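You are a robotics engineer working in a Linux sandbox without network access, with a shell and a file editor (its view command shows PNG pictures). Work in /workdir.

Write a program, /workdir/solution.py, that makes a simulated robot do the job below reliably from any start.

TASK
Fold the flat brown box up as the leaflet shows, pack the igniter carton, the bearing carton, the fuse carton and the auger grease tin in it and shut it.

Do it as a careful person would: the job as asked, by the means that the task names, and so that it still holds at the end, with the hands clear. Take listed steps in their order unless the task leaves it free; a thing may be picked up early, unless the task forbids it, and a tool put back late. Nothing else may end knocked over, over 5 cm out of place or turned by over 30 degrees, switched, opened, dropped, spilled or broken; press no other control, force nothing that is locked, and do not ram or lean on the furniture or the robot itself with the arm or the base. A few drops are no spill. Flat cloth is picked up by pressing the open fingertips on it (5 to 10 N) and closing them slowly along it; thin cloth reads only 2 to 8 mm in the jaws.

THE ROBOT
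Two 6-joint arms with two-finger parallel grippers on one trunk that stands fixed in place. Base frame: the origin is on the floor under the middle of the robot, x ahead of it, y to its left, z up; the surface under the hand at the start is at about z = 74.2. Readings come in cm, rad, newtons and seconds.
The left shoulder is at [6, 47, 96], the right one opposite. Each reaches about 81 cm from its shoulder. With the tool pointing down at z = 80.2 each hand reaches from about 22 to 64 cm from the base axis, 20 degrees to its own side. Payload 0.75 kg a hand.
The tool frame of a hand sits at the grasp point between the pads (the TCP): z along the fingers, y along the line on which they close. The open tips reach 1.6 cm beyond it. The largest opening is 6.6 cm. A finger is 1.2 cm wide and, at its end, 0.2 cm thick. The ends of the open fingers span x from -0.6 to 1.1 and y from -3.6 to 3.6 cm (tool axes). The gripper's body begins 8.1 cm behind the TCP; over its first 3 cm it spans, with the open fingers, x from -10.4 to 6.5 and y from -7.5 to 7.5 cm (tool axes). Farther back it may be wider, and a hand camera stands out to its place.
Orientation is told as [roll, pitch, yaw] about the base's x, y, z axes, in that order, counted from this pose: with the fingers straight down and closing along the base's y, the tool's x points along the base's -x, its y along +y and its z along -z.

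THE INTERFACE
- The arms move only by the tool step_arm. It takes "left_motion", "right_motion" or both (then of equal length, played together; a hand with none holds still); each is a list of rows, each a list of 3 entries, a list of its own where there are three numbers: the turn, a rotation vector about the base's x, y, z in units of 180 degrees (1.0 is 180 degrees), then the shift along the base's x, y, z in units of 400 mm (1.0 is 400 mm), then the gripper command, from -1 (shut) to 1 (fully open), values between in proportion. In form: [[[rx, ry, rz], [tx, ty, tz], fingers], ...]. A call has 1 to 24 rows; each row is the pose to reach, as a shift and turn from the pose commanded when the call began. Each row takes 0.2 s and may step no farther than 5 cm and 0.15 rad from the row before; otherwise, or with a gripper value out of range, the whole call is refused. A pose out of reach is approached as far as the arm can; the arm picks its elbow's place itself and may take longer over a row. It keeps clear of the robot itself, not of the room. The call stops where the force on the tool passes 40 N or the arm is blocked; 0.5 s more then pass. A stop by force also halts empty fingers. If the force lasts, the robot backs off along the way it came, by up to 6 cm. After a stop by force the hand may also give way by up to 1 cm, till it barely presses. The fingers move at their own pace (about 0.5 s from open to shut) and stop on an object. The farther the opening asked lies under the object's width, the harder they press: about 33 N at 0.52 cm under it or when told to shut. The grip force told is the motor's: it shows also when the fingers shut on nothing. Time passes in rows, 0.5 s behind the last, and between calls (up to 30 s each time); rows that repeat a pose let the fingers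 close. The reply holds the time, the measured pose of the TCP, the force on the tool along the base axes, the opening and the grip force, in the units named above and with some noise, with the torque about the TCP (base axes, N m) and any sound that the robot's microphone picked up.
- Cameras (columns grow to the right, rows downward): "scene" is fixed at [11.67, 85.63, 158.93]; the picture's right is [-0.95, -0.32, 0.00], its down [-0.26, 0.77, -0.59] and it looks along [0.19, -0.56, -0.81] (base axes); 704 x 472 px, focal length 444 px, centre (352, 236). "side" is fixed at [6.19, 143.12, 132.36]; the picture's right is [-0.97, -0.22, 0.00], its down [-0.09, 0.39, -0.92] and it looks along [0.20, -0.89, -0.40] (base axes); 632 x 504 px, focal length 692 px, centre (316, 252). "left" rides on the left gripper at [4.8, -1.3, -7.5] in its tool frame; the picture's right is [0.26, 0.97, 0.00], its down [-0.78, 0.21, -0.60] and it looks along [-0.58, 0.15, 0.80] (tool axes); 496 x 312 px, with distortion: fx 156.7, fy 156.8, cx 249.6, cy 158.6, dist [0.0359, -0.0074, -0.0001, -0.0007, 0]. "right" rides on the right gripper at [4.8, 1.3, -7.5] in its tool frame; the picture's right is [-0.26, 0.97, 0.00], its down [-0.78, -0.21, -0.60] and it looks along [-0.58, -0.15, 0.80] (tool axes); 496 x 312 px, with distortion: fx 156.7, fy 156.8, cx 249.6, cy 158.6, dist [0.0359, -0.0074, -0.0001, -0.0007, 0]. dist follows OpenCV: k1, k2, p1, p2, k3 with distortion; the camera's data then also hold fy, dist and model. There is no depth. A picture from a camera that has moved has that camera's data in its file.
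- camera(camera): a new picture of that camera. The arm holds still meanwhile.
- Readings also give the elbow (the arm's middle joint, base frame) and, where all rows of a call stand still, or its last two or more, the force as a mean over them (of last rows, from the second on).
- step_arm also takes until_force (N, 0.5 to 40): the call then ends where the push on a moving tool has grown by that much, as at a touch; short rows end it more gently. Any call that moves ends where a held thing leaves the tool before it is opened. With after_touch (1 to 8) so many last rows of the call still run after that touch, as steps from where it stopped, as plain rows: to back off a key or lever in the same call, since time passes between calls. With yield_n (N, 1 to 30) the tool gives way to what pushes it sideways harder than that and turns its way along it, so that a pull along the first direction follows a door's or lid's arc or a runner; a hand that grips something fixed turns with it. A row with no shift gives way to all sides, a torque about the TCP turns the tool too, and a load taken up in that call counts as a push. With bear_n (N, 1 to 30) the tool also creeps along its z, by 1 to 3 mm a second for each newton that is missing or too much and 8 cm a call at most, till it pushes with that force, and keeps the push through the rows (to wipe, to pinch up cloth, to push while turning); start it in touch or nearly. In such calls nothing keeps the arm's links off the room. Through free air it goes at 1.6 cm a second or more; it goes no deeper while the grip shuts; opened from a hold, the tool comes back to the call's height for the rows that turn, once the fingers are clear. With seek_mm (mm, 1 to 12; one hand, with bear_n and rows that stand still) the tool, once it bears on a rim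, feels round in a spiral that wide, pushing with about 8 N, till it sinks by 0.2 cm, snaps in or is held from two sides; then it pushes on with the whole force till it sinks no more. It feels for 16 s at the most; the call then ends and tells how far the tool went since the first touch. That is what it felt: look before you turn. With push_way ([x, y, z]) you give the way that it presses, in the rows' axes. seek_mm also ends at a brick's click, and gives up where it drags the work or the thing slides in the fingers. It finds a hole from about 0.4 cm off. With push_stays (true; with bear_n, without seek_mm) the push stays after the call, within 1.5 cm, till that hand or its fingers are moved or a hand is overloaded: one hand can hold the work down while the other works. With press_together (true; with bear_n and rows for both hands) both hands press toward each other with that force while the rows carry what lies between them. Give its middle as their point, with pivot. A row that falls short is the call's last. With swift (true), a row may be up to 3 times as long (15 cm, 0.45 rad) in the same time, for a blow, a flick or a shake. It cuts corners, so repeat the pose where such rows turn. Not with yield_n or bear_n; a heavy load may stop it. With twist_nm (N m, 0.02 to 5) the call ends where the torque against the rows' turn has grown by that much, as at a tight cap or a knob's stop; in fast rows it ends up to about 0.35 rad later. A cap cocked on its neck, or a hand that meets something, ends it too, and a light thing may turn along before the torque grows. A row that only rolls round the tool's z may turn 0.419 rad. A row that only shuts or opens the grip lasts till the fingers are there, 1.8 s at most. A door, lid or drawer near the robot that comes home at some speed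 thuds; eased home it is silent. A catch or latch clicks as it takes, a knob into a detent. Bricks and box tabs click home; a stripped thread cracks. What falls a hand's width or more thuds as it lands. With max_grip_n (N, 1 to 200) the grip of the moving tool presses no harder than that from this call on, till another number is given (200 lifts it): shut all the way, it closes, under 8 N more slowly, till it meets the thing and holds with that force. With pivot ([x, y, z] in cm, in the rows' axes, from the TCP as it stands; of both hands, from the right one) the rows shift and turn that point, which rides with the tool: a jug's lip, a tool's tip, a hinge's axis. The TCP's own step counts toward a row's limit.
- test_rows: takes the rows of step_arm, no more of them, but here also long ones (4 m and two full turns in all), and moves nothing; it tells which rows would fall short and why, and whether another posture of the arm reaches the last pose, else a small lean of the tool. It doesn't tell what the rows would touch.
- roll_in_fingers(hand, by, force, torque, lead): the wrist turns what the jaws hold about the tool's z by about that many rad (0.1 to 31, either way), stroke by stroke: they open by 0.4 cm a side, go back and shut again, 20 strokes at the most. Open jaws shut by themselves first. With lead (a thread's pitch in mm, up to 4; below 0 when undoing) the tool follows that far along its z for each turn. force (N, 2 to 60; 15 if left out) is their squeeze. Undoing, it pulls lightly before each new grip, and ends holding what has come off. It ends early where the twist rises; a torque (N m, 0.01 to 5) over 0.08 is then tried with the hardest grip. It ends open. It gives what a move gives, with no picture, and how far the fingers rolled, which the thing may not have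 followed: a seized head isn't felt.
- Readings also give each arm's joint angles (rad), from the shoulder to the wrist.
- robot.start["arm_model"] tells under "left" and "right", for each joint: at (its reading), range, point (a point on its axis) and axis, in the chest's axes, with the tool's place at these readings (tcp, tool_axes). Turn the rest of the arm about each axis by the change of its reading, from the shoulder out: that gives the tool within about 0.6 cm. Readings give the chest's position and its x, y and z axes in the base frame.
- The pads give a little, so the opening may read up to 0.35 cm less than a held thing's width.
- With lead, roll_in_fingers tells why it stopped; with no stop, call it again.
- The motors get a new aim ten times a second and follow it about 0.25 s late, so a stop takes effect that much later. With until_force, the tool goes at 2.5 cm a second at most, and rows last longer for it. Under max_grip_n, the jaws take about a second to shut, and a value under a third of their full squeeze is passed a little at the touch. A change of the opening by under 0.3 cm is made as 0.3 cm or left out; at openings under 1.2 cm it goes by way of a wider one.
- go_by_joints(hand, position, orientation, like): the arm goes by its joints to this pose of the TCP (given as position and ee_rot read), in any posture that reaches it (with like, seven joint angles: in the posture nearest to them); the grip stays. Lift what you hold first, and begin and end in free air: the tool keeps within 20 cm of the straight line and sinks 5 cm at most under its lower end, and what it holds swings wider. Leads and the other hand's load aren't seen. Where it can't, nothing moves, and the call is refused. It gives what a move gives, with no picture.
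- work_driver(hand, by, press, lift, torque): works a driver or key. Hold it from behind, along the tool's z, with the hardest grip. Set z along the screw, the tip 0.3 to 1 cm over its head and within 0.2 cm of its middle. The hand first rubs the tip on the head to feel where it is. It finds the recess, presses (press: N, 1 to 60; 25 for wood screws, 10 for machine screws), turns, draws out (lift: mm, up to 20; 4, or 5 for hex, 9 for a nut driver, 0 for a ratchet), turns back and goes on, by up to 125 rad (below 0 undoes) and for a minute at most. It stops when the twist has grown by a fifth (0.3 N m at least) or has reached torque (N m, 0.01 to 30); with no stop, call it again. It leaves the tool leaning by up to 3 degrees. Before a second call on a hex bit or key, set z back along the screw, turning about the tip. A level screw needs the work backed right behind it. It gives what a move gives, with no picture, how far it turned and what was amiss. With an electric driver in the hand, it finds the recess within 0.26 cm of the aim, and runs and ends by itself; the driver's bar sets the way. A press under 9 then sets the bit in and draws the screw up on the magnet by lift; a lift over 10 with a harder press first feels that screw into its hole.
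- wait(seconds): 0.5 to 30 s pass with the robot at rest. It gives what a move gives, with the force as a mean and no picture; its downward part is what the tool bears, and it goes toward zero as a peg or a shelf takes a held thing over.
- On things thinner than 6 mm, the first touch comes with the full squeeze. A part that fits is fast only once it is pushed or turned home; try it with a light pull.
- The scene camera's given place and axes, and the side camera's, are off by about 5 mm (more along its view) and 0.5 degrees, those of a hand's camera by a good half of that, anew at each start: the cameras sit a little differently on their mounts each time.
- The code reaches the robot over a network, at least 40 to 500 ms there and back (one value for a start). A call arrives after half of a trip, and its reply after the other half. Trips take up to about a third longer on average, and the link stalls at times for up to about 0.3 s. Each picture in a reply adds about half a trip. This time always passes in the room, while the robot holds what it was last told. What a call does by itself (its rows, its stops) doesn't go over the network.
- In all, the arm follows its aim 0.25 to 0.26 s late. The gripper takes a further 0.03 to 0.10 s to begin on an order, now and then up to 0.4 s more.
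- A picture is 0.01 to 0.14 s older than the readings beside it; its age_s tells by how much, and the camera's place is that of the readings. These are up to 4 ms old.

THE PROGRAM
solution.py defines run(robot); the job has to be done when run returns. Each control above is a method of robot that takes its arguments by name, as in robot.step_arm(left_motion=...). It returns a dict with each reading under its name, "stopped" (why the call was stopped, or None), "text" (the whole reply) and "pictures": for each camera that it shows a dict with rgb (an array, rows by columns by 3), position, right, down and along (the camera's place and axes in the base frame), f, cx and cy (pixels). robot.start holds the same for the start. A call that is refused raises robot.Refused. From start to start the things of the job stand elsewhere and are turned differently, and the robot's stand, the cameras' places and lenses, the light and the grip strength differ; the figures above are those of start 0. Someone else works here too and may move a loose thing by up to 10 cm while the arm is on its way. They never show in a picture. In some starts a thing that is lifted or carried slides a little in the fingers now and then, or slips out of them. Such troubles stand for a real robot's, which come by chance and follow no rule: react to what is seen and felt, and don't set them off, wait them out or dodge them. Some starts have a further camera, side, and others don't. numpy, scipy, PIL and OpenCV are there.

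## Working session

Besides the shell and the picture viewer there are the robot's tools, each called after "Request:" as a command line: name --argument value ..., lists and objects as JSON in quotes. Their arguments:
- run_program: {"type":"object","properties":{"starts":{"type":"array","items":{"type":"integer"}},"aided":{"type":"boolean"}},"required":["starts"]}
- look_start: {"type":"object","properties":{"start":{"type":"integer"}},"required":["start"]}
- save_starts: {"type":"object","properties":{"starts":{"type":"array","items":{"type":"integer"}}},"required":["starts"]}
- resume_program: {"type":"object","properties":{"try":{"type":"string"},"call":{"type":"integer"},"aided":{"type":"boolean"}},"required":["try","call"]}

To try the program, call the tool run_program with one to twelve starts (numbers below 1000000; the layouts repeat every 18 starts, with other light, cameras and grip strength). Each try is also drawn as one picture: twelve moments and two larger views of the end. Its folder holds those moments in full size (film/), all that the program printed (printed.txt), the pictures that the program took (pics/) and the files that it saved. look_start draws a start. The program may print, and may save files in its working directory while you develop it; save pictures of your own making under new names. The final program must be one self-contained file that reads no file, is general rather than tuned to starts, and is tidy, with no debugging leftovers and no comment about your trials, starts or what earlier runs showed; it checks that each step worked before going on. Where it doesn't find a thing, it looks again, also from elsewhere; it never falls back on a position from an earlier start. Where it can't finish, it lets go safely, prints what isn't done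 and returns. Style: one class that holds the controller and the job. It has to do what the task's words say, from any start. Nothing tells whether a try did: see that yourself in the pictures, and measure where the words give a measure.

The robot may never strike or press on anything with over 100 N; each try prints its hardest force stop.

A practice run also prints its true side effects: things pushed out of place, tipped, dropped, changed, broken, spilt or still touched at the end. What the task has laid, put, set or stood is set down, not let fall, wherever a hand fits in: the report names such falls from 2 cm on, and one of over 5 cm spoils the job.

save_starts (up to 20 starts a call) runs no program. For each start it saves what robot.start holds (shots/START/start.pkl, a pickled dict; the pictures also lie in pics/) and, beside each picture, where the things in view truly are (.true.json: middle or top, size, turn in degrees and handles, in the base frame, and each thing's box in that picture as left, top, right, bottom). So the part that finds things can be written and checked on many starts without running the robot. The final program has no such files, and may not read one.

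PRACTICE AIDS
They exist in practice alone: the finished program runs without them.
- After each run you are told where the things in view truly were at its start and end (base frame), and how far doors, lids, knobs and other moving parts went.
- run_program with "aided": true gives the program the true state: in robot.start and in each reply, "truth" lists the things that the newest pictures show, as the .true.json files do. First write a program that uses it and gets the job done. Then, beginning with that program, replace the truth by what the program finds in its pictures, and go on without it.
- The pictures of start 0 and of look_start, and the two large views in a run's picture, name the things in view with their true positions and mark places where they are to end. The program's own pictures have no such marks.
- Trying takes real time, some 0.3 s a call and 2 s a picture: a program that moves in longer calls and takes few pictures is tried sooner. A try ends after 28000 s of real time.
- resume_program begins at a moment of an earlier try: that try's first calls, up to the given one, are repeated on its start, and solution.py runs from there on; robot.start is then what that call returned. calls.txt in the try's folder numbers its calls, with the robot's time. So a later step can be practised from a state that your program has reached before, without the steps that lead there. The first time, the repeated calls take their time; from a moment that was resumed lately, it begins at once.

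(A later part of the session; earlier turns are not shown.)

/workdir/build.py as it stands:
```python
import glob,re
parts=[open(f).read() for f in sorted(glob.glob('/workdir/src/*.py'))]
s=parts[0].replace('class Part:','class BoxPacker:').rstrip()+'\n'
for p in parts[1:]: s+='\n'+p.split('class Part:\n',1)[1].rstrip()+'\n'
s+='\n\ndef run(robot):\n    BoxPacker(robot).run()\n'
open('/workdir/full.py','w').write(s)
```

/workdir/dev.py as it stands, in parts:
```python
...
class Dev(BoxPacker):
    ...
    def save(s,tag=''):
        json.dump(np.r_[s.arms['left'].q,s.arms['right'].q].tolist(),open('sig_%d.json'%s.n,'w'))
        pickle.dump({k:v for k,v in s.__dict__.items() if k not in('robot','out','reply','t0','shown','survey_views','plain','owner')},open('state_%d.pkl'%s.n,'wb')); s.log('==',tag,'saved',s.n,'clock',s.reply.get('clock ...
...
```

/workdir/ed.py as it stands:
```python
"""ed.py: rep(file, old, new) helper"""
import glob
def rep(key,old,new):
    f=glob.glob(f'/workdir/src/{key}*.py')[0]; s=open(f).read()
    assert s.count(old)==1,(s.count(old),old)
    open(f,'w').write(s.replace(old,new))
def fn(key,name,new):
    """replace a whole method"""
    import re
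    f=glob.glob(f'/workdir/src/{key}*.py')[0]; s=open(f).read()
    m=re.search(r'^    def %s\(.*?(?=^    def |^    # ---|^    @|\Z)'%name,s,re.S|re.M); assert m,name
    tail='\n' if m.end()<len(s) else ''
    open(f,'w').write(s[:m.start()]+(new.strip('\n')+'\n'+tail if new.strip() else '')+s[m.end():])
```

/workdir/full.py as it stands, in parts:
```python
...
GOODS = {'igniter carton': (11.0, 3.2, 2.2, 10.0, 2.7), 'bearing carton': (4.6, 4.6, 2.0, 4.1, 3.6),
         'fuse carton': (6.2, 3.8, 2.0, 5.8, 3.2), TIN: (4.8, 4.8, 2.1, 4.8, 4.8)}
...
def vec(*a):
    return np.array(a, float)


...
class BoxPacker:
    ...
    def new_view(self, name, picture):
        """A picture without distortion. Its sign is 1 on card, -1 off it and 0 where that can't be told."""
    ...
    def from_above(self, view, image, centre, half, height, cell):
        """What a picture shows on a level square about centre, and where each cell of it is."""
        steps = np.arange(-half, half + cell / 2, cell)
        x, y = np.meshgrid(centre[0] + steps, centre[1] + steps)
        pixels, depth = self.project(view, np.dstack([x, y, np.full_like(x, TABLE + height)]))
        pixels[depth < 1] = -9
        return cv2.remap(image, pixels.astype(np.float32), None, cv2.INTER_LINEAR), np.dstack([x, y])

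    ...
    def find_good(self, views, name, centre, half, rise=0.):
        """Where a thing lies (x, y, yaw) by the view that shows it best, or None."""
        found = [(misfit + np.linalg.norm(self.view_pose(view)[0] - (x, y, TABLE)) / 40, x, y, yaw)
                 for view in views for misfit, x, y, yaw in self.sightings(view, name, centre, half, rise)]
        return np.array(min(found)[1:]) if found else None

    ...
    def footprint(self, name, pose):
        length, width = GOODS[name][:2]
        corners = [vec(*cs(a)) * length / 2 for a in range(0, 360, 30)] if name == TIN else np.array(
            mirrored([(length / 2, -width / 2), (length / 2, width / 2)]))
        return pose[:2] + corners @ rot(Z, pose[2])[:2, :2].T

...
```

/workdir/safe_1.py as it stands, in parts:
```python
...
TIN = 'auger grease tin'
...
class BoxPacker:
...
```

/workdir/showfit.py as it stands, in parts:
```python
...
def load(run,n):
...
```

Request:
run_program --starts '[7,1,2,6]'

```text
start 7: the program ran to its end; ended at 1009 s after 664 calls; force stops 0; side effects: none; picture: runs/072_start7/film.png
truly, at the start (base frame, cm): flat brown box middle [30.8, 24.1, 74.3], turned 9.0 degrees; igniter carton middle [30.9, -3.2, 75.3], turned -84.0 degrees; flat brown box inside top [30.7, 24.2, 74.5], turned 9.0 degrees; bearing carton middle [33.1, -21.1, 75.2], turned -47.0 degrees; fuse carton middle [42.0, -1.7, 75.2], turned 94.0 degrees; auger grease tin middle [39.0, -10.4, 75.3], turned 59.0 degrees; flat brown box front wall middle [32.7, 12.6, 74.3], turned to -0.0 degrees (shut 90.0, open 0.0); flat brown box right side middle [43.2, 26.1, 74.3], turned to 0.0 degrees (shut 90.0, open 0.0); flat brown box right front ear middle [45.1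, 14.5, 74.3], turned to -0.0 degrees (shut 90.0, open 0.0); flat brown box wall top middle [33.1, 9.8, 74.3], turned to -0.0 degrees (shut 90.0, open 0.0); flat brown box inner wall middle [33.6, 7.1, 74.3], turned to 0.0 degrees (shut 90.0, open 0.0); flat brown box back wall middle [28.9, 35.5, 74.3], turned to -0.0 degrees (shut 90.0, open 0.0); flat brown box right back ear middle [41.3, 37.5, 74.3], turned to 0.0 degrees (shut 90.0, open 0.0); flat brown box left side middle [18.3, 22.0, 74.3], turned to 0.0 degrees (shut 90.0, open 0.0); flat brown box left front ear middle [20.3, 10.4, 74.3], turned to -0.0 degrees (shut 90.0, open 0.0); box leaflet middle [62.1, 31.1, 87.5], turned -88.0 degrees
truly, at the end (base frame, cm): flat brown box inside top [34.7, -5.9, 74.5], turned -3.0 degrees; flat brown box wall top middle [34.2, -14.9, 79.3], turned to 82.7 degrees (shut 90.0, open 0.0); flat brown box inner wall middle [34.2, -14.5, 76.9], turned to 96.4 degrees (shut 90.0, open 0.0); flat brown box front wall middle [34.1, -15.2, 76.8], turned to 89.5 degrees (shut 90.0, open 0.0); flat brown box lid flap middle [34.2, -14.1, 76.6], turned to 85.2 degrees (shut 90.0, open 0.0); flat brown box lid middle [34.7, -5.4, 78.9], turned to 94.6 degrees (shut 90.0, open 0.0); flat brown box back wall middle [35.2, 3.2, 76.8], turned to 87.6 degrees (shut 90.0, open 0.0); flat brown box right lid wing middle [44.2, -6.1, 77.0], turned to 95.1 degrees (shut 90.0, open 0.0); flat brown box left side middle [24.5, -5.5, 76.8], turned to 90.2 degrees (shut 90.0, open 0.0); flat brown box right side middle [44.8, -6.6, 76.8], turned to 89.6 degrees (shut 90.0, open 0.0); box leaflet middle [62.1, 31.1, 87.5], turned -88.0 degrees
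truly, parts that move: flat brown box front wall turns from 90 (shut) to 0 (open) degrees: -0 at the start, -0.1 to 89.9 on the way, 89.5 at the end; flat brown box right side turns from 90 (shut) to 0 (open) degrees: 0 at the start, 0 to 146.5 on the way, 89.6 at the end; flat brown box right front ear turns from 90 (shut) to 0 (open) degrees: -0 at the start, -27.5 to 158.8 on the way, 89.6 at the end; flat brown box wall top turns from 90 (shut) to 0 (open) degrees: -0 at the start, -0.1 to 97.8 on the way, 82.7 at the end; flat brown box inner wall turns from 90 (shut) to 0 (open) degrees: 0 at the start, 0 to 109.1 on the way, 96.4 at the end; flat brown box back wall turns from 90 (shut) to 0 (open) degrees: -0 at the start, -0.7 to 90.5 on the way, 87.6 at the end; flat brown box right back ear turns from 90 (shut) to 0 (open) degrees: 0 at the start, -27.5 to 162.7 on the way, 90 at the end; flat brown box left side turns from 90 (shut) to 0 (open) degrees: 0 at the start, 0 to 148.5 on the way, 90.2 at the end
The box is folded, packed and shut.

start 1: the program ran to its end; ended at 931 s after 682 calls; force stops 2, the hardest at 47 N; side effects: none; picture: runs/072_start1/film.png
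truly, at the start (base frame, cm): flat brown box middle [43.3, 11.5, 74.3], turned 9.0 degrees; igniter carton middle [39.8, -28.2, 75.3], turned 156.0 degrees; flat brown box inside top [43.2, 11.7, 74.5], turned 9.0 degrees; bearing carton middle [59.5, -22.8, 75.2], turned 119.0 degrees; fuse carton middle [44.1, -19.2, 75.2], turned -176.0 degrees; auger grease tin middle [36.7, -40.7, 75.3], turned -98.0 degrees; flat brown box left side middle [30.8, 9.5, 74.3], turned to 0.0 degrees (shut 90.0, open 0.0); flat brown box left front ear middle [32.8, -2.1, 74.3], turned to -0.0 degrees (shut 90.0, open 0.0); flat brown box left back ear middle [28.9, 20.9, 74.3], turned to 0.0 degrees (shut 90.0, open 0.0); flat brown box front wall middle [45.2, 0.1, 74.3], turned to -0.0 degrees (shut 90.0, open 0.0); flat brown box inner wall middle [46.1, -5.4, 74.3], turned to 0.0 degrees (shut 90.0, open 0.0); flat brown box wall top middle [45.6, -2.7, 74.3], turned to -0.0 degrees (shut 90.0, open 0.0); flat brown box back wall middle [41.3, 23.0, 74.3], turned to -0.0 degrees (shut 90.0, open 0.0); flat brown box left lid wing middle [28.0, 32.4, 74.3], turned to 0.0 degrees (shut 90.0, open 0.0); flat brown box right side middle [55.7, 13.6, 74.3], turned to 0.0 degrees (shut 90.0, open 0.0); flat brown box lid middle [39.5, 34.0, 74.3], turned to 0.0 degrees (shut 90.0, open 0.0)
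truly, at the end (base frame, cm): flat brown box inside top [33.9, -8.7, 74.5], turned -6.0 degrees; flat brown box wall top middle [33.0, -17.7, 79.3], turned to 85.2 degrees (shut 90.0, open 0.0); flat brown box lid flap middle [33.1, -16.8, 77.5], turned to 87.6 degrees (shut 90.0, open 0.0); flat brown box inner wall middle [33.0, -17.3, 76.9], turned to 94.1 degrees (shut 90.0, open 0.0); flat brown box front wall middle [33.0, -18.0, 76.8], turned to 89.4 degrees (shut 90.0, open 0.0); flat brown box lid middle [33.9, -8.1, 79.4], turned to 91.7 degrees (shut 90.0, open 0.0); flat brown box back wall middle [34.8, 0.4, 76.8], turned to 87.4 degrees (shut 90.0, open 0.0); flat brown box left lid wing middle [24.4, -7.5, 77.5], turned to 93.2 degrees (shut 90.0, open 0.0); flat brown box right side middle [43.9, -9.8, 76.8], turned to 90.6 degrees (shut 90.0, open 0.0); flat brown box left side middle [23.8, -7.9, 76.8], turned to 90.6 degrees (shut 90.0, open 0.0)
truly, parts that move: flat brown box left side turns from 90 (shut) to 0 (open) degrees: 0 at the start, 0 to 151.5 on the way, 90.6 at the end; flat brown box left front ear turns from 90 (shut) to 0 (open) degrees: -0 at the start, -46.9 to 158.3 on the way, 89.6 at the end; flat brown box left back ear turns from 90 (shut) to 0 (open) degrees: 0 at the start, -46.9 to 164.6 on the way, 90 at the end; flat brown box front wall turns from 90 (shut) to 0 (open) degrees: -0 at the start, -0 to 90.6 on the way, 89.4 at the end; flat brown box inner wall turns from 90 (shut) to 0 (open) degrees: 0 at the start, 0 to 109.4 on the way, 94.1 at the end; flat brown box wall top turns from 90 (shut) to 0 (open) degrees: -0 at the start, -0 to 97.7 on the way, 85.2 at the end; flat brown box back wall turns from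 90 (shut) to 0 (open) degrees: -0 at the start, -0.9 to 90.5 on the way, 87.4 at the end; flat brown box left lid wing turns from 90 (shut) to 0 (open) degrees: 0 at the start, 0 to 172 on the way, 93.2 at the end
The box is folded, packed and shut.

start 2: the program ran to its end; ended at 1014 s after 652 calls; force stops 1, the hardest at 46 N; side effects: none; picture: runs/072_start2/film.png
truly, at the start (base frame, cm): flat brown box middle [34.2, 27.7, 74.3], turned 4.0 degrees; igniter carton middle [37.6, -15.4, 75.3], turned 122.0 degrees; flat brown box inside top [34.2, 27.9, 74.5], turned 4.0 degrees; bearing carton middle [24.6, -11.0, 75.2], turned -21.0 degrees; fuse carton middle [25.6, 0.9, 75.2], turned 69.0 degrees; auger grease tin middle [44.5, 2.8, 75.3], turned 21.0 degrees; flat brown box inner wall middle [35.3, 10.6, 74.3], turned to 0.0 degrees (shut 90.0, open 0.0); flat brown box wall top middle [35.1, 13.3, 74.3], turned to -0.0 degrees (shut 90.0, open 0.0); flat brown box back wall middle [33.5, 39.3, 74.3], turned to -0.0 degrees (shut 90.0, open 0.0); flat brown box left side middle [21.6, 26.9, 74.3], turned to 0.0 degrees (shut 90.0, open 0.0); flat brown box front wall middle [34.9, 16.1, 74.3], turned to -0.0 degrees (shut 90.0, open 0.0); flat brown box right side middle [46.8, 28.5, 74.3], turned to 0.0 degrees (shut 90.0, open 0.0); flat brown box left back ear middle [20.9, 38.5, 74.3], turned to 0.0 degrees (shut 90.0, open 0.0); flat brown box right back ear middle [46.1, 40.0, 74.3], turned to 0.0 degrees (shut 90.0, open 0.0); flat brown box left front ear middle [22.4, 15.2, 74.3], turned to -0.0 degrees (shut 90.0, open 0.0); flat brown box right front ear middle [47.5, 16.7, 74.3], turned to -0.0 degrees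 (shut 90.0, open 0.0)
truly, at the end (base frame, cm): flat brown box middle [33.3, -5.5, 74.3], turned -4.0 degrees; flat brown box inside top [33.4, -5.3, 74.5], turned -4.0 degrees; flat brown box wall top middle [32.7, -14.3, 79.3], turned to 88.3 degrees (shut 90.0, open 0.0); flat brown box front wall middle [32.7, -14.7, 76.8], turned to 89.4 degrees (shut 90.0, open 0.0); flat brown box inner wall middle [32.8, -14.0, 76.9], turned to 90.9 degrees (shut 90.0, open 0.0); flat brown box lid flap middle [32.8, -13.5, 76.6], turned to 85.1 degrees (shut 90.0, open 0.0); flat brown box back wall middle [34.0, 3.7, 76.8], turned to 87.6 degrees (shut 90.0, open 0.0); flat brown box lid middle [33.4, -4.8, 78.9], turned to 94.6 degrees (shut 90.0, open 0.0); flat brown box left side middle [23.2, -4.8, 76.8], turned to 90.7 degrees (shut 90.0, open 0.0); flat brown box right lid wing middle [42.9, -5.7, 77.0], turned to 94.6 degrees (shut 90.0, open 0.0); flat brown box right side middle [43.5, -6.2, 76.8], turned to 90.1 degrees (shut 90.0, open 0.0); box leaflet middle [60.0, 43.4, 87.5], turned -87.0 degrees
truly, parts that move: flat brown box inner wall turns from 90 (shut) to 0 (open) degrees: 0 at the start, 0 to 109.6 on the way, 90.9 at the end; flat brown box wall top turns from 90 (shut) to 0 (open) degrees: -0 at the start, -0 to 97.4 on the way, 88.3 at the end; flat brown box back wall turns from 90 (shut) to 0 (open) degrees: -0 at the start, -0.7 to 90.5 on the way, 87.6 at the end; flat brown box left side turns from 90 (shut) to 0 (open) degrees: 0 at the start, 0 to 143.2 on the way, 90.7 at the end; flat brown box front wall turns from 90 (shut) to 0 (open) degrees: -0 at the start, -0.1 to 90.5 on the way, 89.4 at the end; flat brown box right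 side turns from 90 (shut) to 0 (open) degrees: 0 at the start, 0 to 146.5 on the way, 90.1 at the end; flat brown box left back ear turns from 90 (shut) to 0 (open) degrees: 0 at the start, -19.8 to 165.3 on the way, 89.5 at the end; flat brown box right back ear turns from 90 (shut) to 0 (open) degrees: 0 at the start, -27.9 to 163.4 on the way, 89.4 at the end
The box is folded, packed and shut.

start 6: the program ran to its end; ended at 972 s after 686 calls; force stops 0; side effects: none; picture: runs/072_start6/film.png
truly, at the start (base frame, cm): flat brown box middle [38.7, 18.2, 74.3], turned -11.0 degrees; igniter carton middle [28.8, -9.0, 75.3], turned -131.0 degrees; flat brown box inside top [38.7, 18.4, 74.5], turned -11.0 degrees; bearing carton middle [54.3, -9.2, 75.2], turned 97.0 degrees; fuse carton middle [47.2, -16.6, 75.2], turned 105.0 degrees; auger grease tin middle [45.0, -8.5, 75.3], turned 15.0 degrees; flat brown box inner wall middle [35.5, 1.3, 74.3], turned to 0.0 degrees (shut 90.0, open 0.0); flat brown box wall top middle [36.0, 4.0, 74.3], turned to -0.0 degrees (shut 90.0, open 0.0); flat brown box front wall middle [36.6, 6.8, 74.3], turned to -0.0 degrees (shut 90.0, open 0.0); flat brown box left front ear middle [24.1, 9.0, 74.3], turned to -0.0 degrees (shut 90.0, open 0.0); flat brown box left side middle [26.3, 20.5, 74.3], turned to 0.0 degrees (shut 90.0, open 0.0); flat brown box right front ear middle [48.9, 4.3, 74.3], turned to -0.0 degrees (shut 90.0, open 0.0); flat brown box left back ear middle [28.4, 31.9, 74.3], turned to 0.0 degrees (shut 90.0, open 0.0); flat brown box back wall middle [40.8, 29.6, 74.3], turned to -0.0 degrees (shut 90.0, open 0.0); flat brown box right side middle [51.1, 15.9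, 74.3], turned to 0.0 degrees (shut 90.0, open 0.0); flat brown box right back ear middle [53.2, 27.3, 74.3], turned to 0.0 degrees (shut 90.0, open 0.0)
truly, at the end (base frame, cm): flat brown box middle [33.8, -4.9, 74.3], turned -3.0 degrees; igniter carton middle [27.3, -37.1, 75.3], turned -178.0 degrees; flat brown box inside top [33.8, -4.7, 74.5], turned -3.0 degrees; bearing carton middle [26.5, -30.5, 75.2], turned 0.0 degrees; fuse carton middle [26.6, -23.0, 75.2], turned 180.0 degrees; auger grease tin middle [34.7, -22.7, 75.3], turned -14.0 degrees; flat brown box lid flap middle [35.3, 22.6, 88.6], turned to 58.3 degrees (shut 90.0, open 0.0); flat brown box wall top middle [33.3, -13.7, 79.3], turned to 85.0 degrees (shut 90.0, open 0.0); flat brown box front wall middle [33.3, -14.1, 76.8], turned to 89.4 degrees (shut 90.0, open 0.0); flat brown box inner wall middle [33.3, -13.3, 76.9], turned to 94.1 degrees (shut 90.0, open 0.0); flat brown box left lid wing middle [25.4, 15.4, 83.3], turned to 94.2 degrees (shut 90.0, open 0.0); flat brown box lid middle [34.9, 15.7, 81.6], turned to 8.4 degrees (shut 90.0, open 0.0); flat brown box left side middle [23.7, -4.3, 76.8], turned to 90.6 degrees (shut 90.0, open 0.0); flat brown box right lid wing middle [44.4, 14.3, 83.3], turned to 96.8 degrees (shut 90.0, open 0.0); flat brown box right side middle [43.9, -5.4, 76.8], turned to 90.4 degrees (shut 90.0, open 0.0); flat brown box left back ear middle [26.9, 4.4, 76.8], turned to 87.7 degrees (shut 90.0, open 0.0)
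truly, parts that move: flat brown box inner wall turns from 90 (shut) to 0 (open) degrees: 0 at the start, 0 to 110.7 on the way, 94.1 at the end; flat brown box wall top turns from 90 (shut) to 0 (open) degrees: -0 at the start, -0 to 97.4 on the way, 85 at the end; flat brown box front wall turns from 90 (shut) to 0 (open) degrees: -0 at the start, -0 to 90.5 on the way, 89.4 at the end; flat brown box left front ear turns from 90 (shut) to 0 (open) degrees: -0 at the start, -67.3 to 156.8 on the way, 89.6 at the end; flat brown box left side turns from 90 (shut) to 0 (open) degrees: 0 at the start, 0 to 157.1 on the way, 90.6 at the end; flat brown box right front ear turns from 90 (shut) to 0 (open) degrees: -0 at the start, -29.2 to 155.7 on the way, 89.6 at the end; flat brown box left back ear turns from 90 (shut) to 0 (open) degrees: 0 at the start, -67.3 to 165.1 on the way, 87.7 at the end; flat brown box back wall turns from 90 (shut) to 0 (open) degrees: -0 at the start, -0.5 to 90.5 on the way, 26.9 at the end
Stopped: packing the igniter carton did not succeed. Not done: packing, shutting the lid.
```

View /workdir/runs/072_start1/film.png

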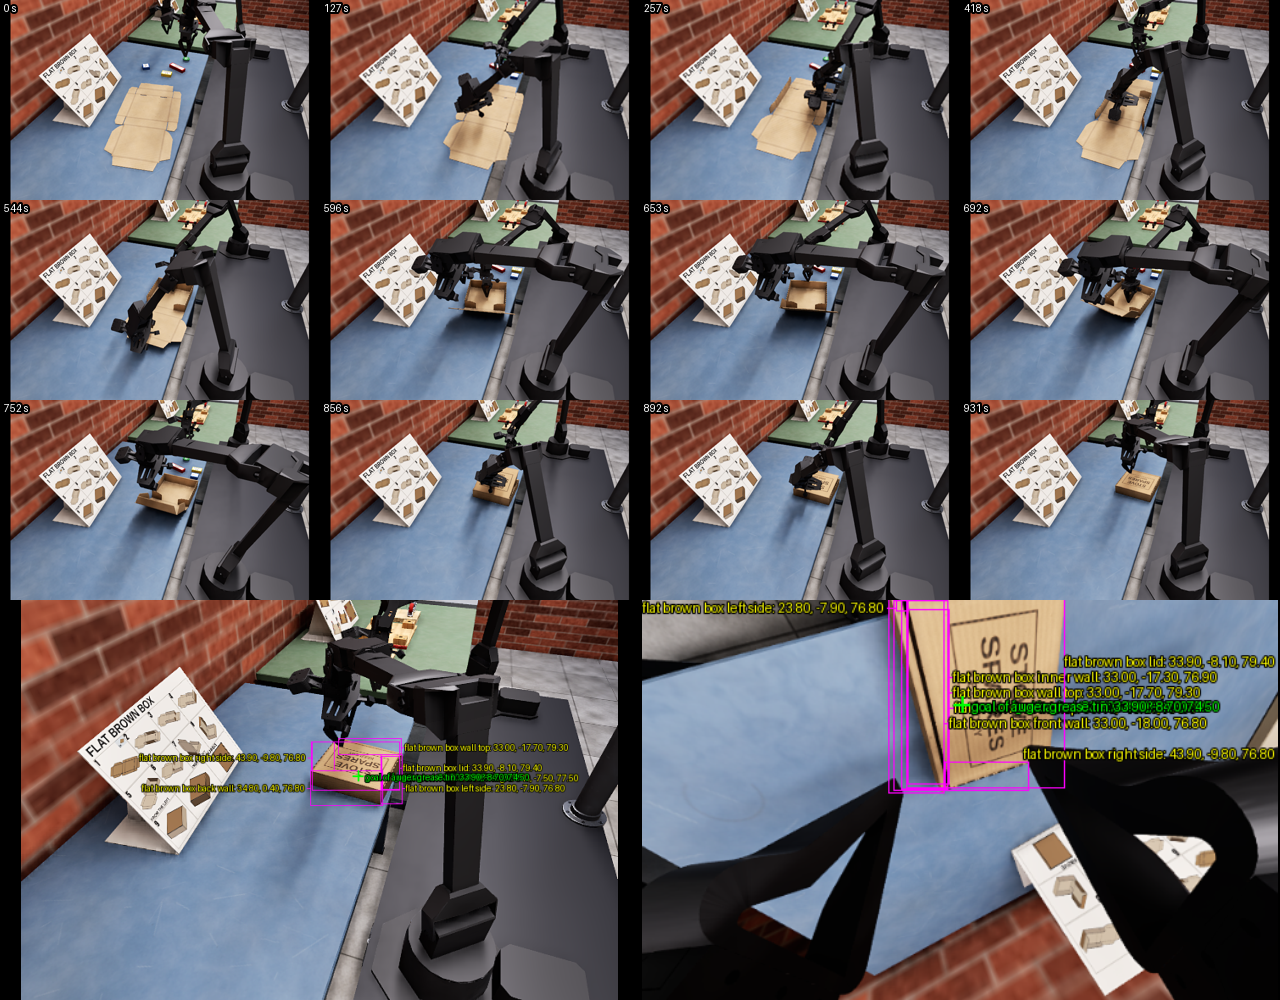

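```bash
cd /workdir && ls runs/072_start1 runs/072_start1/film | head -40; grep -n -i "stop" runs/072_start1/calls.txt runs/072_start2/calls.txt | cut -c1-250 | head; tail -30 runs/072_start6/calls.txt | cut -c1-160
```

```text
runs/072_start1:
calls.txt
film
film.png
pics
printed.txt
solution.py

runs/072_start1/film:
00_0s.png
01_127s.png
02_257s.png
03_418s.png
04_544s.png
05_596s.png
06_653s.png
07_692s.png
08_752s.png
09_856s.png
10_892s.png
11_931s.png
657 924.4 s camera
658 928.4 s step_arm
659 928.5 s camera
660 932.2 s step_arm
661 932.3 s camera
662 936.2 s step_arm
663 936.4 s camera
664 940.1 s step_arm
665 940.2 s camera
666 944.0 s step_arm
667 944.1 s camera
668 947.9 s step_arm
669 948.0 s camera
670 951.9 s step_arm
671 951.9 s camera
672 955.7 s step_arm
673 955.7 s camera
674 957.1 s step_arm
675 958.5 s step_arm
676 960.3 s step_arm
677 962.1 s step_arm
678 964.7 s step_arm
679 964.8 s camera
680 964.9 s camera
681 965.0 s camera
682 965.2 s camera
683 966.9 s step_arm
684 968.3 s step_arm
685 970.1 s step_arm
686 971.9 s step_arm
```

```bash
cd /workdir && ls runs/072_start6/pics | grep png | tail -48 | tr '\n' ' '; cat mont.py; head -3 runs/072_start6/calls.txt; awk '$2>800 && $2<870' runs/072_start6/calls.txt | tr '\n' ';' | sed 's/ s step_arm/S/g; s/ s camera/C/g'
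```

```text
616_side.png 618_right.png 620_right.png 622_right.png 624_right.png 626_right.png 628_right.png 630_right.png 636_scene.png 637_right.png 638_left.png 639_side.png 641_right.png 643_right.png 645_right.png 647_right.png 649_right.png 651_right.png 653_right.png 655_right.png 661_scene.png 662_right.png 663_left.png 664_side.png 666_right.png 668_right.png 670_right.png 672_right.png 674_right.png 676_right.png 678_right.png 680_right.png 686_scene.png 687_right.png 688_left.png 689_side.png 691_right.png 693_right.png 695_right.png 697_right.png 699_right.png 701_right.png 703_right.png 705_right.png 711_scene.png 712_right.png 713_left.png 714_side.png import sys,glob
from PIL import Image, ImageDraw
# usage: mont.py cols scale [crop l,t,r,b] files...
cols=int(sys.argv[1]); sc=float(sys.argv[2]); fs=sys.argv[3:]; crop=None
if ',' in fs[0]: crop=tuple(map(int,fs[0].split(','))); fs=fs[1:]
ims=[]
for f in fs:
    im=Image.open(f).convert('RGB')
    if crop and not f.endswith(('left.png','right.png')): im=im.crop(crop)
    if f.endswith(('left.png','right.png')): im=im.rotate(180)
    im=im.resize((int(im.width*sc),int(im.height*sc)),Image.LANCZOS).point(lambda v:int(255*(v/255)**0.75))
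    ImageDraw.Draw(im).text((3,3),f.split('/')[-1][:-4],fill=(255,255,0)); ims.append(im)
w=max(i.width for i in ims);h=max(i.height for i in ims)
M=Image.new('RGB',(w*cols,h*((len(ims)+cols-1)//cols)))
for i,im in enumerate(ims): M.paste(im,((i%cols)*w,(i//cols)*h))
M.save('/workdir/pics/a.png'); print(M.size)
1 2.1 s step_arm
2 2.2 s camera
3 2.3 s camera
576 800.5S;577 802.1S;578 803.5S;579 804.6S;580 807.0S;581 807.1C;582 807.2C;583 807.4C;584 807.5C;585 810.5S;586 810.6C;587 814.2S;588 814.3C;589 818.0S;590 818.1C;591 822.0S;592 822.0C;593 825.8S;594 825.9C;595 829.8S;596 829.8C;597 833.5S;598 833.6C;599 835.0S;600 836.4S;601 838.2S;602 840.0S;603 842.6S;604 842.7C;605 842.8C;606 843.0C;607 843.1C;608 847.3S;609 847.4C;610 851.1S;611 851.2C;612 855.0S;613 855.1C;614 858.8S;615 858.9C;616 862.7S;617 862.8C;618 866.5S;619 866.6C;
```

```bash
cd /workdir && P=runs/072_start6/pics; python3 mont.py 3 0.8 $P/691_right.png $P/693_right.png $P/695_right.png $P/697_right.png $P/699_right.png $P/701_right.png $P/703_right.png $P/705_right.png $P/712_right.png
```

```text
(1188, 747)
```

View /workdir/pics/a.png

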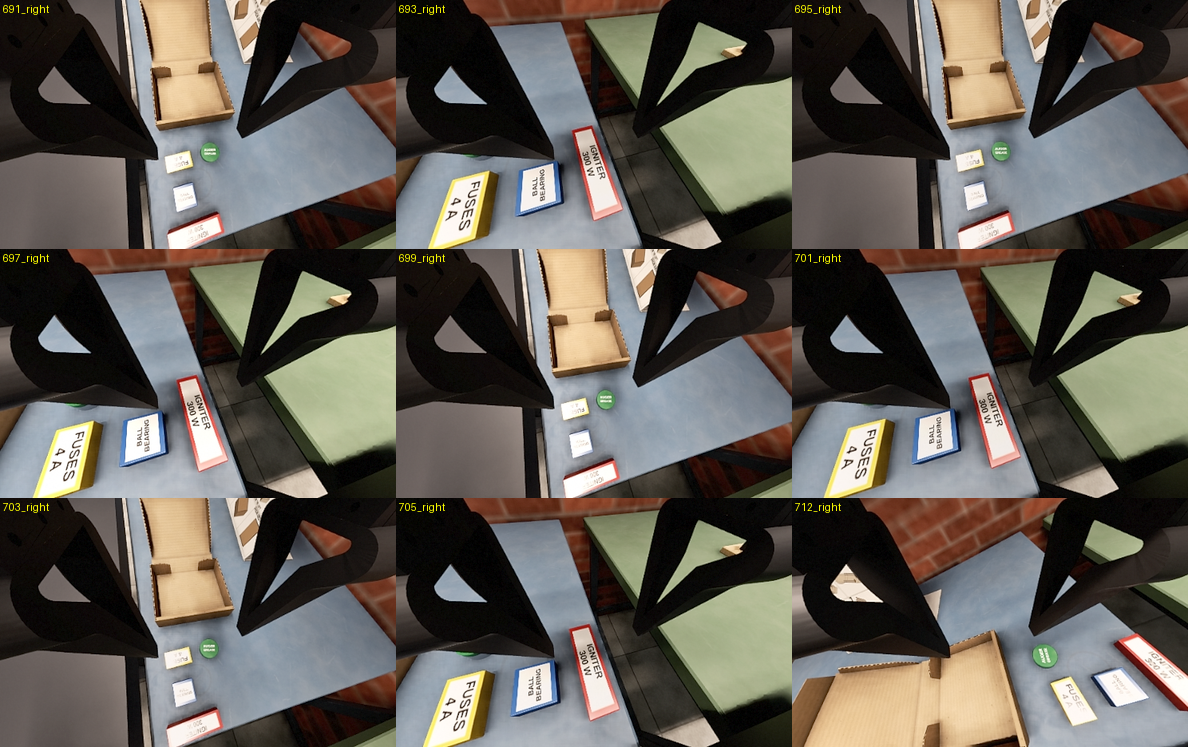

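```bash
cd /workdir && cat runs/072_start6/pics/693_right.json | head -c 700; echo; cat > gd.py <<'EOF'
import sys,json,pickle,glob
sys.path.insert(0,'/workdir')
from dev import *
from PIL import Image
def job(n=4):
    s=Dev(SimpleNamespace(start=pickle.load(open(f'/workdir/shots/{n}/start.pkl','rb')))); s.out=sys.stdout; return s
def view_of(s,f):
    d=json.load(open(f[:-4]+'.json')); d['rgb']=np.array(Image.open(f).convert('RGB'))
    v=s.new_view(f[:-4].split('_')[-1],d); v.pose=(np.array(d['position']),np.column_stack([d[k] for k in('right','down','along')])); return v
Dev.view_pose=lambda s,v,c=0:v.pose
EOF
python3 - <<'EOF'
from gd import *
s=job(); v=view_of(s,'runs/072_start6/pics/693_right.png'); name='igniter carton'
print(s.find_good([v],name,(27.3,-37),17))
height, size, cell = GOODS[name][2], GOODS[name][3:], 0.12
rgb, places = s.from_above(v, v.rgb, (27.3,-37), 17, height, cell)
image = cv2.morphologyEx(rgb.min(2), cv2.MORPH_CLOSE, np.ones((5, 5)))
for level in range(90,250,10):
    for contour in cv2.findContours((image > level).astype(np.uint8), cv2.RETR_EXTERNAL, cv2.CHAIN_APPROX_NONE)[0]:
        middle, sides, yaw = cv2.minAreaRect(contour)
        if min(sides) * cell < 1.5: continue
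        ring = np.round(middle + (contour[:, 0] - middle) * 1.12).astype(int).clip(0, len(rgb) - 1)
        print(level,(places[0,0]+cell*np.array(middle)).round(1),np.array(sides)*cell,round(cv2.contourArea(contour) / np.prod(sides),2),np.median(rgb[ring[:, 1], ring[:, 0]], 0))
Image.fromarray(np.hstack([rgb,np.dstack([image]*3)]).astype('u1')).resize((1136,568)).save('pics/a.png')
EOF
```

```text
{"position": [22.02, -36.47, 92.25], "right": [0.1631, 0.9861, -0.0307], "down": [0.8018, -0.1145, 0.5865], "along": [0.5749, -0.1203, -0.8094], "f": 156.7, "cx": 249.6, "cy": 158.6, "fy": 156.8, "dist": [0.0359, -0.0074, -0.0001, -0.0007, 0], "model": "radial", "age_s": 0.021}
None
90 [ 38.2 -33.1] [13.53 11.55] 0.72 [19.56 10.57 11.08]
90 [ 25.6 -30.4] [20.76 12.84] 0.58 [42.9 49.7 55. ]
90 [ 18.9 -45.8] [4.92 1.56] 0.71 [75.13 64.6  54.1 ]
90 [ 41.3 -49.8] [4.08 6.  ] 0.49 [115.81 126.23  88.81]
90 [ 26.4 -51.7] [ 4.68 12.24] 0.82 [100.48 111.13  75.94]
100 [ 38.3 -33.1] [13.15 11.49] 0.73 [18.27 13.49 14.63]
100 [ 25.6 -30.4] [20.76 12.84] 0.49 [60.04 72.47 82.07]
100 [ 18.9 -45.8] [4.8  1.56] 0.69 [91.87 79.45 67.87]
100 [ 41.4 -49.8] [3.84 5.64] 0.49 [128.32 140.21  99.39]
100 [ 26.4 -51.7] [ 4.56 12.  ] 0.83 [110.27 121.32  84.52]
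110 [ 38.6 -33.1] [12.64 11.36] 0.49 [110.79 122.47 135.45]
110 [ 25.1 -30.2] [12.94 20.6 ] 0.43 [ 72.53  83.06 100.21]
110 [ 18.9 -45.9] [4.68 1.56] 0.68 [100.39  87.17  75.43]
110 [ 30.7 -52.7] [2.64 3.36] 0.58 [140.41 151.16 109.62]
110 [ 24.2 -52. ] [4.08 7.2 ] 0.67 [139.2  149.48 108.69]
120 [ 26.5 -22.9] [5.76 8.88] 0.73 [124.76 138.05  94.31]
120 [ 42.4 -28.7] [4.93 2.25] 0.5 [116.98 131.07 145.12]
120 [ 34.5 -32.6] [2.58 2.9 ] 0.53 [119.25 132.87 145.37]
120 [ 43.2 -37.1] [2.04 2.04] 0.78 [119.28 132.57 145.91]
120 [ 34.1 -37.2] [2.55 4.06] 0.56 [119.25 131.07 141.72]
120 [ 26.3 -34.4] [14.7  12.49] 0.37 [ 94.47  88.95 101.69]
120 [ 18.7 -46. ] [1.52 4.51] 0.68 [116.02 104.42  91.44]
120 [ 23.  -52.3] [2.75 4.12] 0.71 [150.76 160.01 119.11]
130 [ 26.6 -22.9] [5.76 8.76] 0.52 [130.05 142.81 135.25]
130 [ 25.5 -31.4] [4.07 3.51] 0.93 [ 57.62  86.23 134.99]
130 [ 26.2 -34.8] [13.83 12.37] 0.27 [116.66  83.29  74.85]
140 [ 24.9 -23.9] [5.45 3.35] 0.81 [247.78 223.23  97.77]
140 [ 25.6 -31.4] [4.05 3.47] 0.93 [ 59.62  89.31 144.15]
140 [ 21.6 -32.6] [9.53 2.51] 0.51 [132.59 138.55 146.63]
140 [ 30.3 -37.4] [3.06 2.32] 0.82 [173.95 120.29 109.27]
140 [ 23.5 -38.3] [8.98 3.31] 0.54 [148.94 117.11 114.31]
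150 [ 24.9 -24.1] [5.4  2.84] 0.93 [248.03 227.31 102.  ]
150 [ 25.6 -31.4] [4.02 3.45] 0.93 [ 62.18  91.04 147.05]
150 [ 30.4 -37.4] [2.75 2.22] 0.82 [185.77 149.24 136.72]
150 [ 24.7 -38.1] [5.99 2.82] 0.74 [201.22 129.55 124.88]
160 [ 24.9 -24.1] [5.37 2.8 ] 0.93 [249.06 228.82 107.46]
160 [ 25.6 -31.4] [4.   3.44] 0.93 [ 64.2   95.27 151.09]
160 [ 30.5 -37.3] [2.4  2.14] 0.84 [199.46 165.49 151.83]
160 [ 24.6 -38.2] [5.72 2.7 ] 0.73 [216.95 139.08 127.35]
170 [ 24.9 -24.1] [5.33 2.77] 0.93 [249.86 230.73 114.36]
170 [ 25.5 -31.4] [3.96 3.4 ] 0.93 [ 68.35 100.47 154.32]
170 [ 24.8 -38.2] [5.17 2.45] 0.84 [222.85 151.48 140.99]
180 [ 24.9 -24.1] [5.3  2.73] 0.93 [250.71 232.87 127.44]
180 [ 25.5 -31.4] [3.93 3.38] 0.94 [ 72.13 100.47 154.05]
180 [ 24.7 -38.2] [4.9  2.41] 0.86 [227.12 157.15 144.78]
190 [ 24.9 -24.1] [5.24 2.7 ] 0.93 [250.99 233.99 135.81]
190 [ 25.5 -31.4] [3.9  3.36] 0.93 [ 80.63 106.87 155.09]
190 [ 24.6 -38.1] [4.77 2.37] 0.75 [231.   162.8  150.33]
200 [ 24.9 -24.1] [5.21 2.66] 0.92 [251.75 236.25 148.78]
200 [ 25.5 -31.4] [3.89 3.31] 0.93 [ 91.66 119.05 162.58]
200 [ 24.5 -38.2] [4.5  2.32] 0.65 [235.37 187.64 176.85]
210 [ 24.9 -24.1] [5.15 2.61] 0.86 [252.2  238.66 164.84]
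210 [ 25.5 -31.4] [3.86 3.29] 0.71 [109.56 133.89 175.61]
210 [ 24.4 -38.2] [4.09 2.25] 0.68 [237.19 193.22 184.22]
220 [ 24.9 -24.1] [5.07 2.53] 0.62 [251.96 238.04 197.11]
220 [ 25.5 -31.4] [3.71 3.27] 0.41 [208.09 208.49 215.14]
220 [ 24.2 -38.2] [3.69 2.17] 0.72 [241.15 208.9  200.14]
230 [ 24.9 -24.1] [4.98 2.45] 0.58 [252.81 242.05 208.64]
230 [ 25.  -31.4] [2.74 3.2 ] 0.3 [210.72 215.68 227.57]
240 [ 23.7 -24.2] [2.04 2.52] 0.35 [254.37 246.54 238.83]
```

View /workdir/pics/a.png

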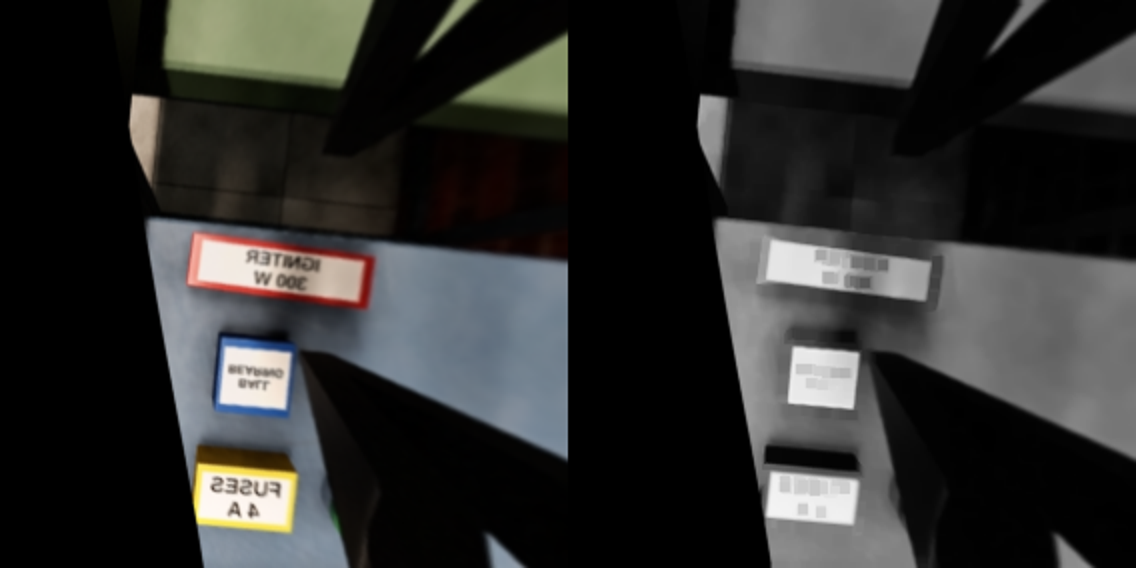

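```bash
cd /workdir && cat > e1.py <<'EOF'
from ed import *
fn('2','sightings','''
    def sightings(self, view, name, centre, half, rise):
        """Misfit, x, y and yaw of the tin's green lid, or of a label told by its brightness or by the colour round it."""
        height, size, cell = GOODS[name][2], GOODS[name][3:], 0.12
        rgb, places = self.from_above(view, view.rgb, centre, half, rise + height, cell)
        red, green, blue = rgb.transpose(2, 0, 1) + 8
        image = cv2.morphologyEx(green - np.maximum(red, blue) if name == TIN else rgb.min(2), cv2.MORPH_CLOSE, np.ones((5, 5)))
        masks = [image > level for level in (range(12, 70, 6) if name == TIN else range(90, 250, 10))]
        if name != TIN:
            tint, least = {'igniter carton': (red / green, 1.11), 'bearing carton': (blue / red, 1.04), 'fuse carton': (green / blue, 1.09)}[name]
            masks += [(tint < level) & (green > 30) for level in least * 1.07 ** np.arange(6)]
        for mask in masks:
            for contour in cv2.findContours(mask.astype(np.uint8), cv2.RETR_LIST, cv2.CHAIN_APPROX_NONE)[0]:
                middle, sides, yaw = cv2.minAreaRect(contour)
                if min(sides) * cell < 1.5:
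                    continue
                full = cv2.contourArea(contour) / np.prod(sides)
                misfit = np.abs(np.sort(sides)[::-1] * cell - size).sum() + 4 * abs(full - (0.785 if name == TIN else 0.95))
                column, row = np.round(middle + (contour[:, 0] - middle) * 1.12).astype(int).clip(0, len(rgb) - 1).T
                heart = image[round(middle[1]) - 8:, round(middle[0]) - 8:][:17, :17]
                if misfit < 1.1 and (name == TIN or np.median(tint[row, column]) > least and heart.mean() > 60):
                    yield (misfit, *(places[0, 0] + cell * np.array(middle)), yaw + 90 * (sides[1] > sides[0]))
''')
EOF
python3 e1.py && python3 build.py && cat > gt.py <<'EOF'
from gd import *
import safe_1, multiprocessing as mp
s=job()
def one(f):
    v=view_of(s,f); o=[]
    for name in GOODS:
        a=min(safe_1.BoxPacker.sightings(s,v,name,(42,-12),38,0),default=None); b=min(s.sightings(v,name,(42,-12),38,0),default=None)
        o.append((f,name,a,b))
    return o
if __name__=='__main__':
    fs=[f for d in sorted(glob.glob('runs/07[12]*')) for f in sorted(glob.glob(d+'/pics/*_right.png'))]
    print(len(fs)); cv2.setNumThreads(1)
    R=sum(mp.Pool(4).map(one,fs,8),[]); pickle.dump(R,open('gt.pkl','wb'))
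    for name in GOODS:
        r=[x for x in R if x[1]==name]
        d=np.array([np.r_[np.hypot(a[1]-b[1],a[2]-b[2]),abs((a[3]-b[3]+45)%90-45)] for _,_,a,b in r if a and b])
        print(name,'both',len(d),'old only',sum(bool(a and not b) for _,_,a,b in r),'new only',sum(bool(b and not a) for _,_,a,b in r),np.percentile(d,[50,95,100],axis=0).T.ravel())
EOF
nproc; time python3 gt.py
```

```text
2
710
igniter carton both 138 old only 0 new only 24 [0.   0.23 0.32 0.   1.01 3.53]
bearing carton both 289 old only 0 new only 8 [0.   0.06 0.17 0.   0.34 4.4 ]
fuse carton both 276 old only 0 new only 4 [0.   0.06 0.16 0.   0.25 5.71]
auger grease tin both 254 old only 0 new only 0 [0. 0. 0. 0. 0. 0.]
real	2m1.092s
user	3m37.393s
sys	0m21.364s
```

```bash
cd /workdir && python3 - <<'EOF'
from gd import *
s=job(); R=pickle.load(open('gt.pkl','rb')); ims=[]; seen=set()
for f,name,a,b in R:
    if b and not a:
        key=(f.split('/')[1],name,round(b[1]),round(b[2]))
        if key in seen: continue
        seen.add(key)
        v=view_of(s,f); rgb,_=s.from_above(v,v.rgb,b[1:3],7,GOODS[name][2],.1); rgb=rgb.astype('u1').copy()
        cv2.polylines(rgb,[np.round((s.footprint(name,vec(*b[1:]))-b[1:3])*10+70).astype(np.int32)],True,(0,255,0)); cv2.putText(rgb,name[:4]+' %.1f'%b[0],(2,12),0,.4,(255,0,255)); ims.append(rgb)
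while len(ims)%7: ims.append(ims[0]*0)
Image.fromarray(np.vstack([np.hstack(ims[i:i+7]) for i in range(0,len(ims),7)])).save('pics/a.png')
EOF
```

```text
(no output)
```

View /workdir/pics/a.png

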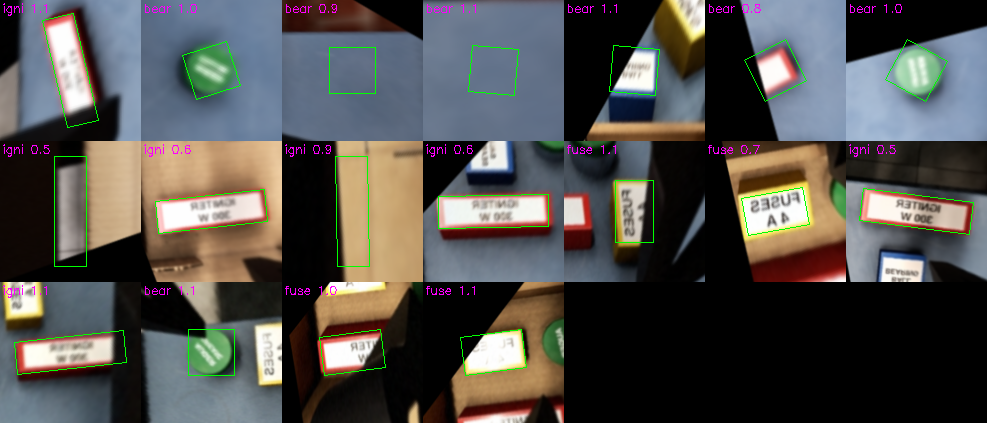

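```bash
cd /workdir && cat > e1.py <<'EOF'
from ed import *
fn('2','sightings','''
    def sightings(self, view, name, centre, half, rise):
        """Misfit, x, y and yaw of the tin's green lid, or of a label told by its brightness or by the colour round it."""
        height, size, cell = GOODS[name][2], GOODS[name][3:], 0.12
        rgb, places = self.from_above(view, view.rgb, centre, half, rise + height, cell)
        red, green, blue = rgb.transpose(2, 0, 1) + 8
        image = cv2.morphologyEx(green - np.maximum(red, blue) if name == TIN else rgb.min(2), cv2.MORPH_CLOSE, np.ones((5, 5)))
        masks = [(image > level, 1.1) for level in (range(12, 70, 6) if name == TIN else range(90, 250, 10))]
        if name != TIN:
            tint = {'igniter carton': red / green, 'bearing carton': blue / red, 'fuse carton': green / blue}[name]
            masks += [((tint < level) & (green > 30), 0.8) for level in np.geomspace(1.1, 1.55, 6)]
        for mask, most in masks:
            for contour in cv2.findContours(mask.astype(np.uint8), cv2.RETR_LIST, cv2.CHAIN_APPROX_NONE)[0]:
                middle, sides, yaw = cv2.minAreaRect(contour)
                if min(sides) * cell < 1.5:
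                    continue
                full = cv2.contourArea(contour) / np.prod(sides)
                misfit = np.abs(np.sort(sides)[::-1] * cell - size).sum() + 4 * abs(full - (0.785 if name == TIN else 0.95))
                if misfit > most:
                    continue
                rings = (np.round(middle + (contour[:, 0] - middle) * k).astype(int).clip(0, len(rgb) - 1) for k in (1.12, 0.8))
                (r, g, b), label = (np.median(rgb[ring[:, 1], ring[:, 0]], 0) for ring in rings)
                rimmed = {'igniter carton': r > 1.12 * g, 'bearing carton': b > 1.04 * r, 'fuse carton': g > 1.1 * b and r < 1.3 * g}
                if name == TIN or rimmed[name] and label.min() > max(90, 0.7 * label.max(), min(r, g, b) + 10):
                    yield (misfit, *(places[0, 0] + cell * np.array(middle)), yaw + 90 * (sides[1] > sides[0]))
''')
EOF
python3 e1.py && python3 build.py && python3 gt.py && cat > gs.py <<'EOF'
from gd import *
s=job(); R=pickle.load(open('gt.pkl','rb')); ims=[]; seen=set()
for f,name,a,b in R:
    if bool(b)!=bool(a):
        tag='new' if b else 'OLD'; b=b or a
        key=(f.split('/')[1],name,round(b[1]),round(b[2]))
        if key in seen: continue
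        seen.add(key)
        v=view_of(s,f); rgb,_=s.from_above(v,v.rgb,b[1:3],7,GOODS[name][2],.1); rgb=rgb.astype('u1').copy()
        cv2.polylines(rgb,[np.round((s.footprint(name,vec(*b[1:]))-b[1:3])*10+70).astype(np.int32)],True,(0,255,0)); cv2.putText(rgb,tag+name[:4]+' %.1f'%b[0],(2,12),0,.4,(255,0,255)); ims.append(rgb)
while len(ims)%7: ims.append(ims[0]*0)
Image.fromarray(np.vstack([np.hstack(ims[i:i+7]) for i in range(0,len(ims),7)])).save('pics/a.png')
EOF
python3 gs.py
```

```text
710
igniter carton both 138 old only 0 new only 20 [0.   0.18 0.32 0.   0.45 1.9 ]
bearing carton both 288 old only 1 new only 0 [0.   0.03 0.13 0.   0.   2.98]
fuse carton both 275 old only 1 new only 1 [0.   0.04 0.31 0.   0.22 5.57]
auger grease tin both 254 old only 0 new only 0 [0. 0. 0. 0. 0. 0.]
```

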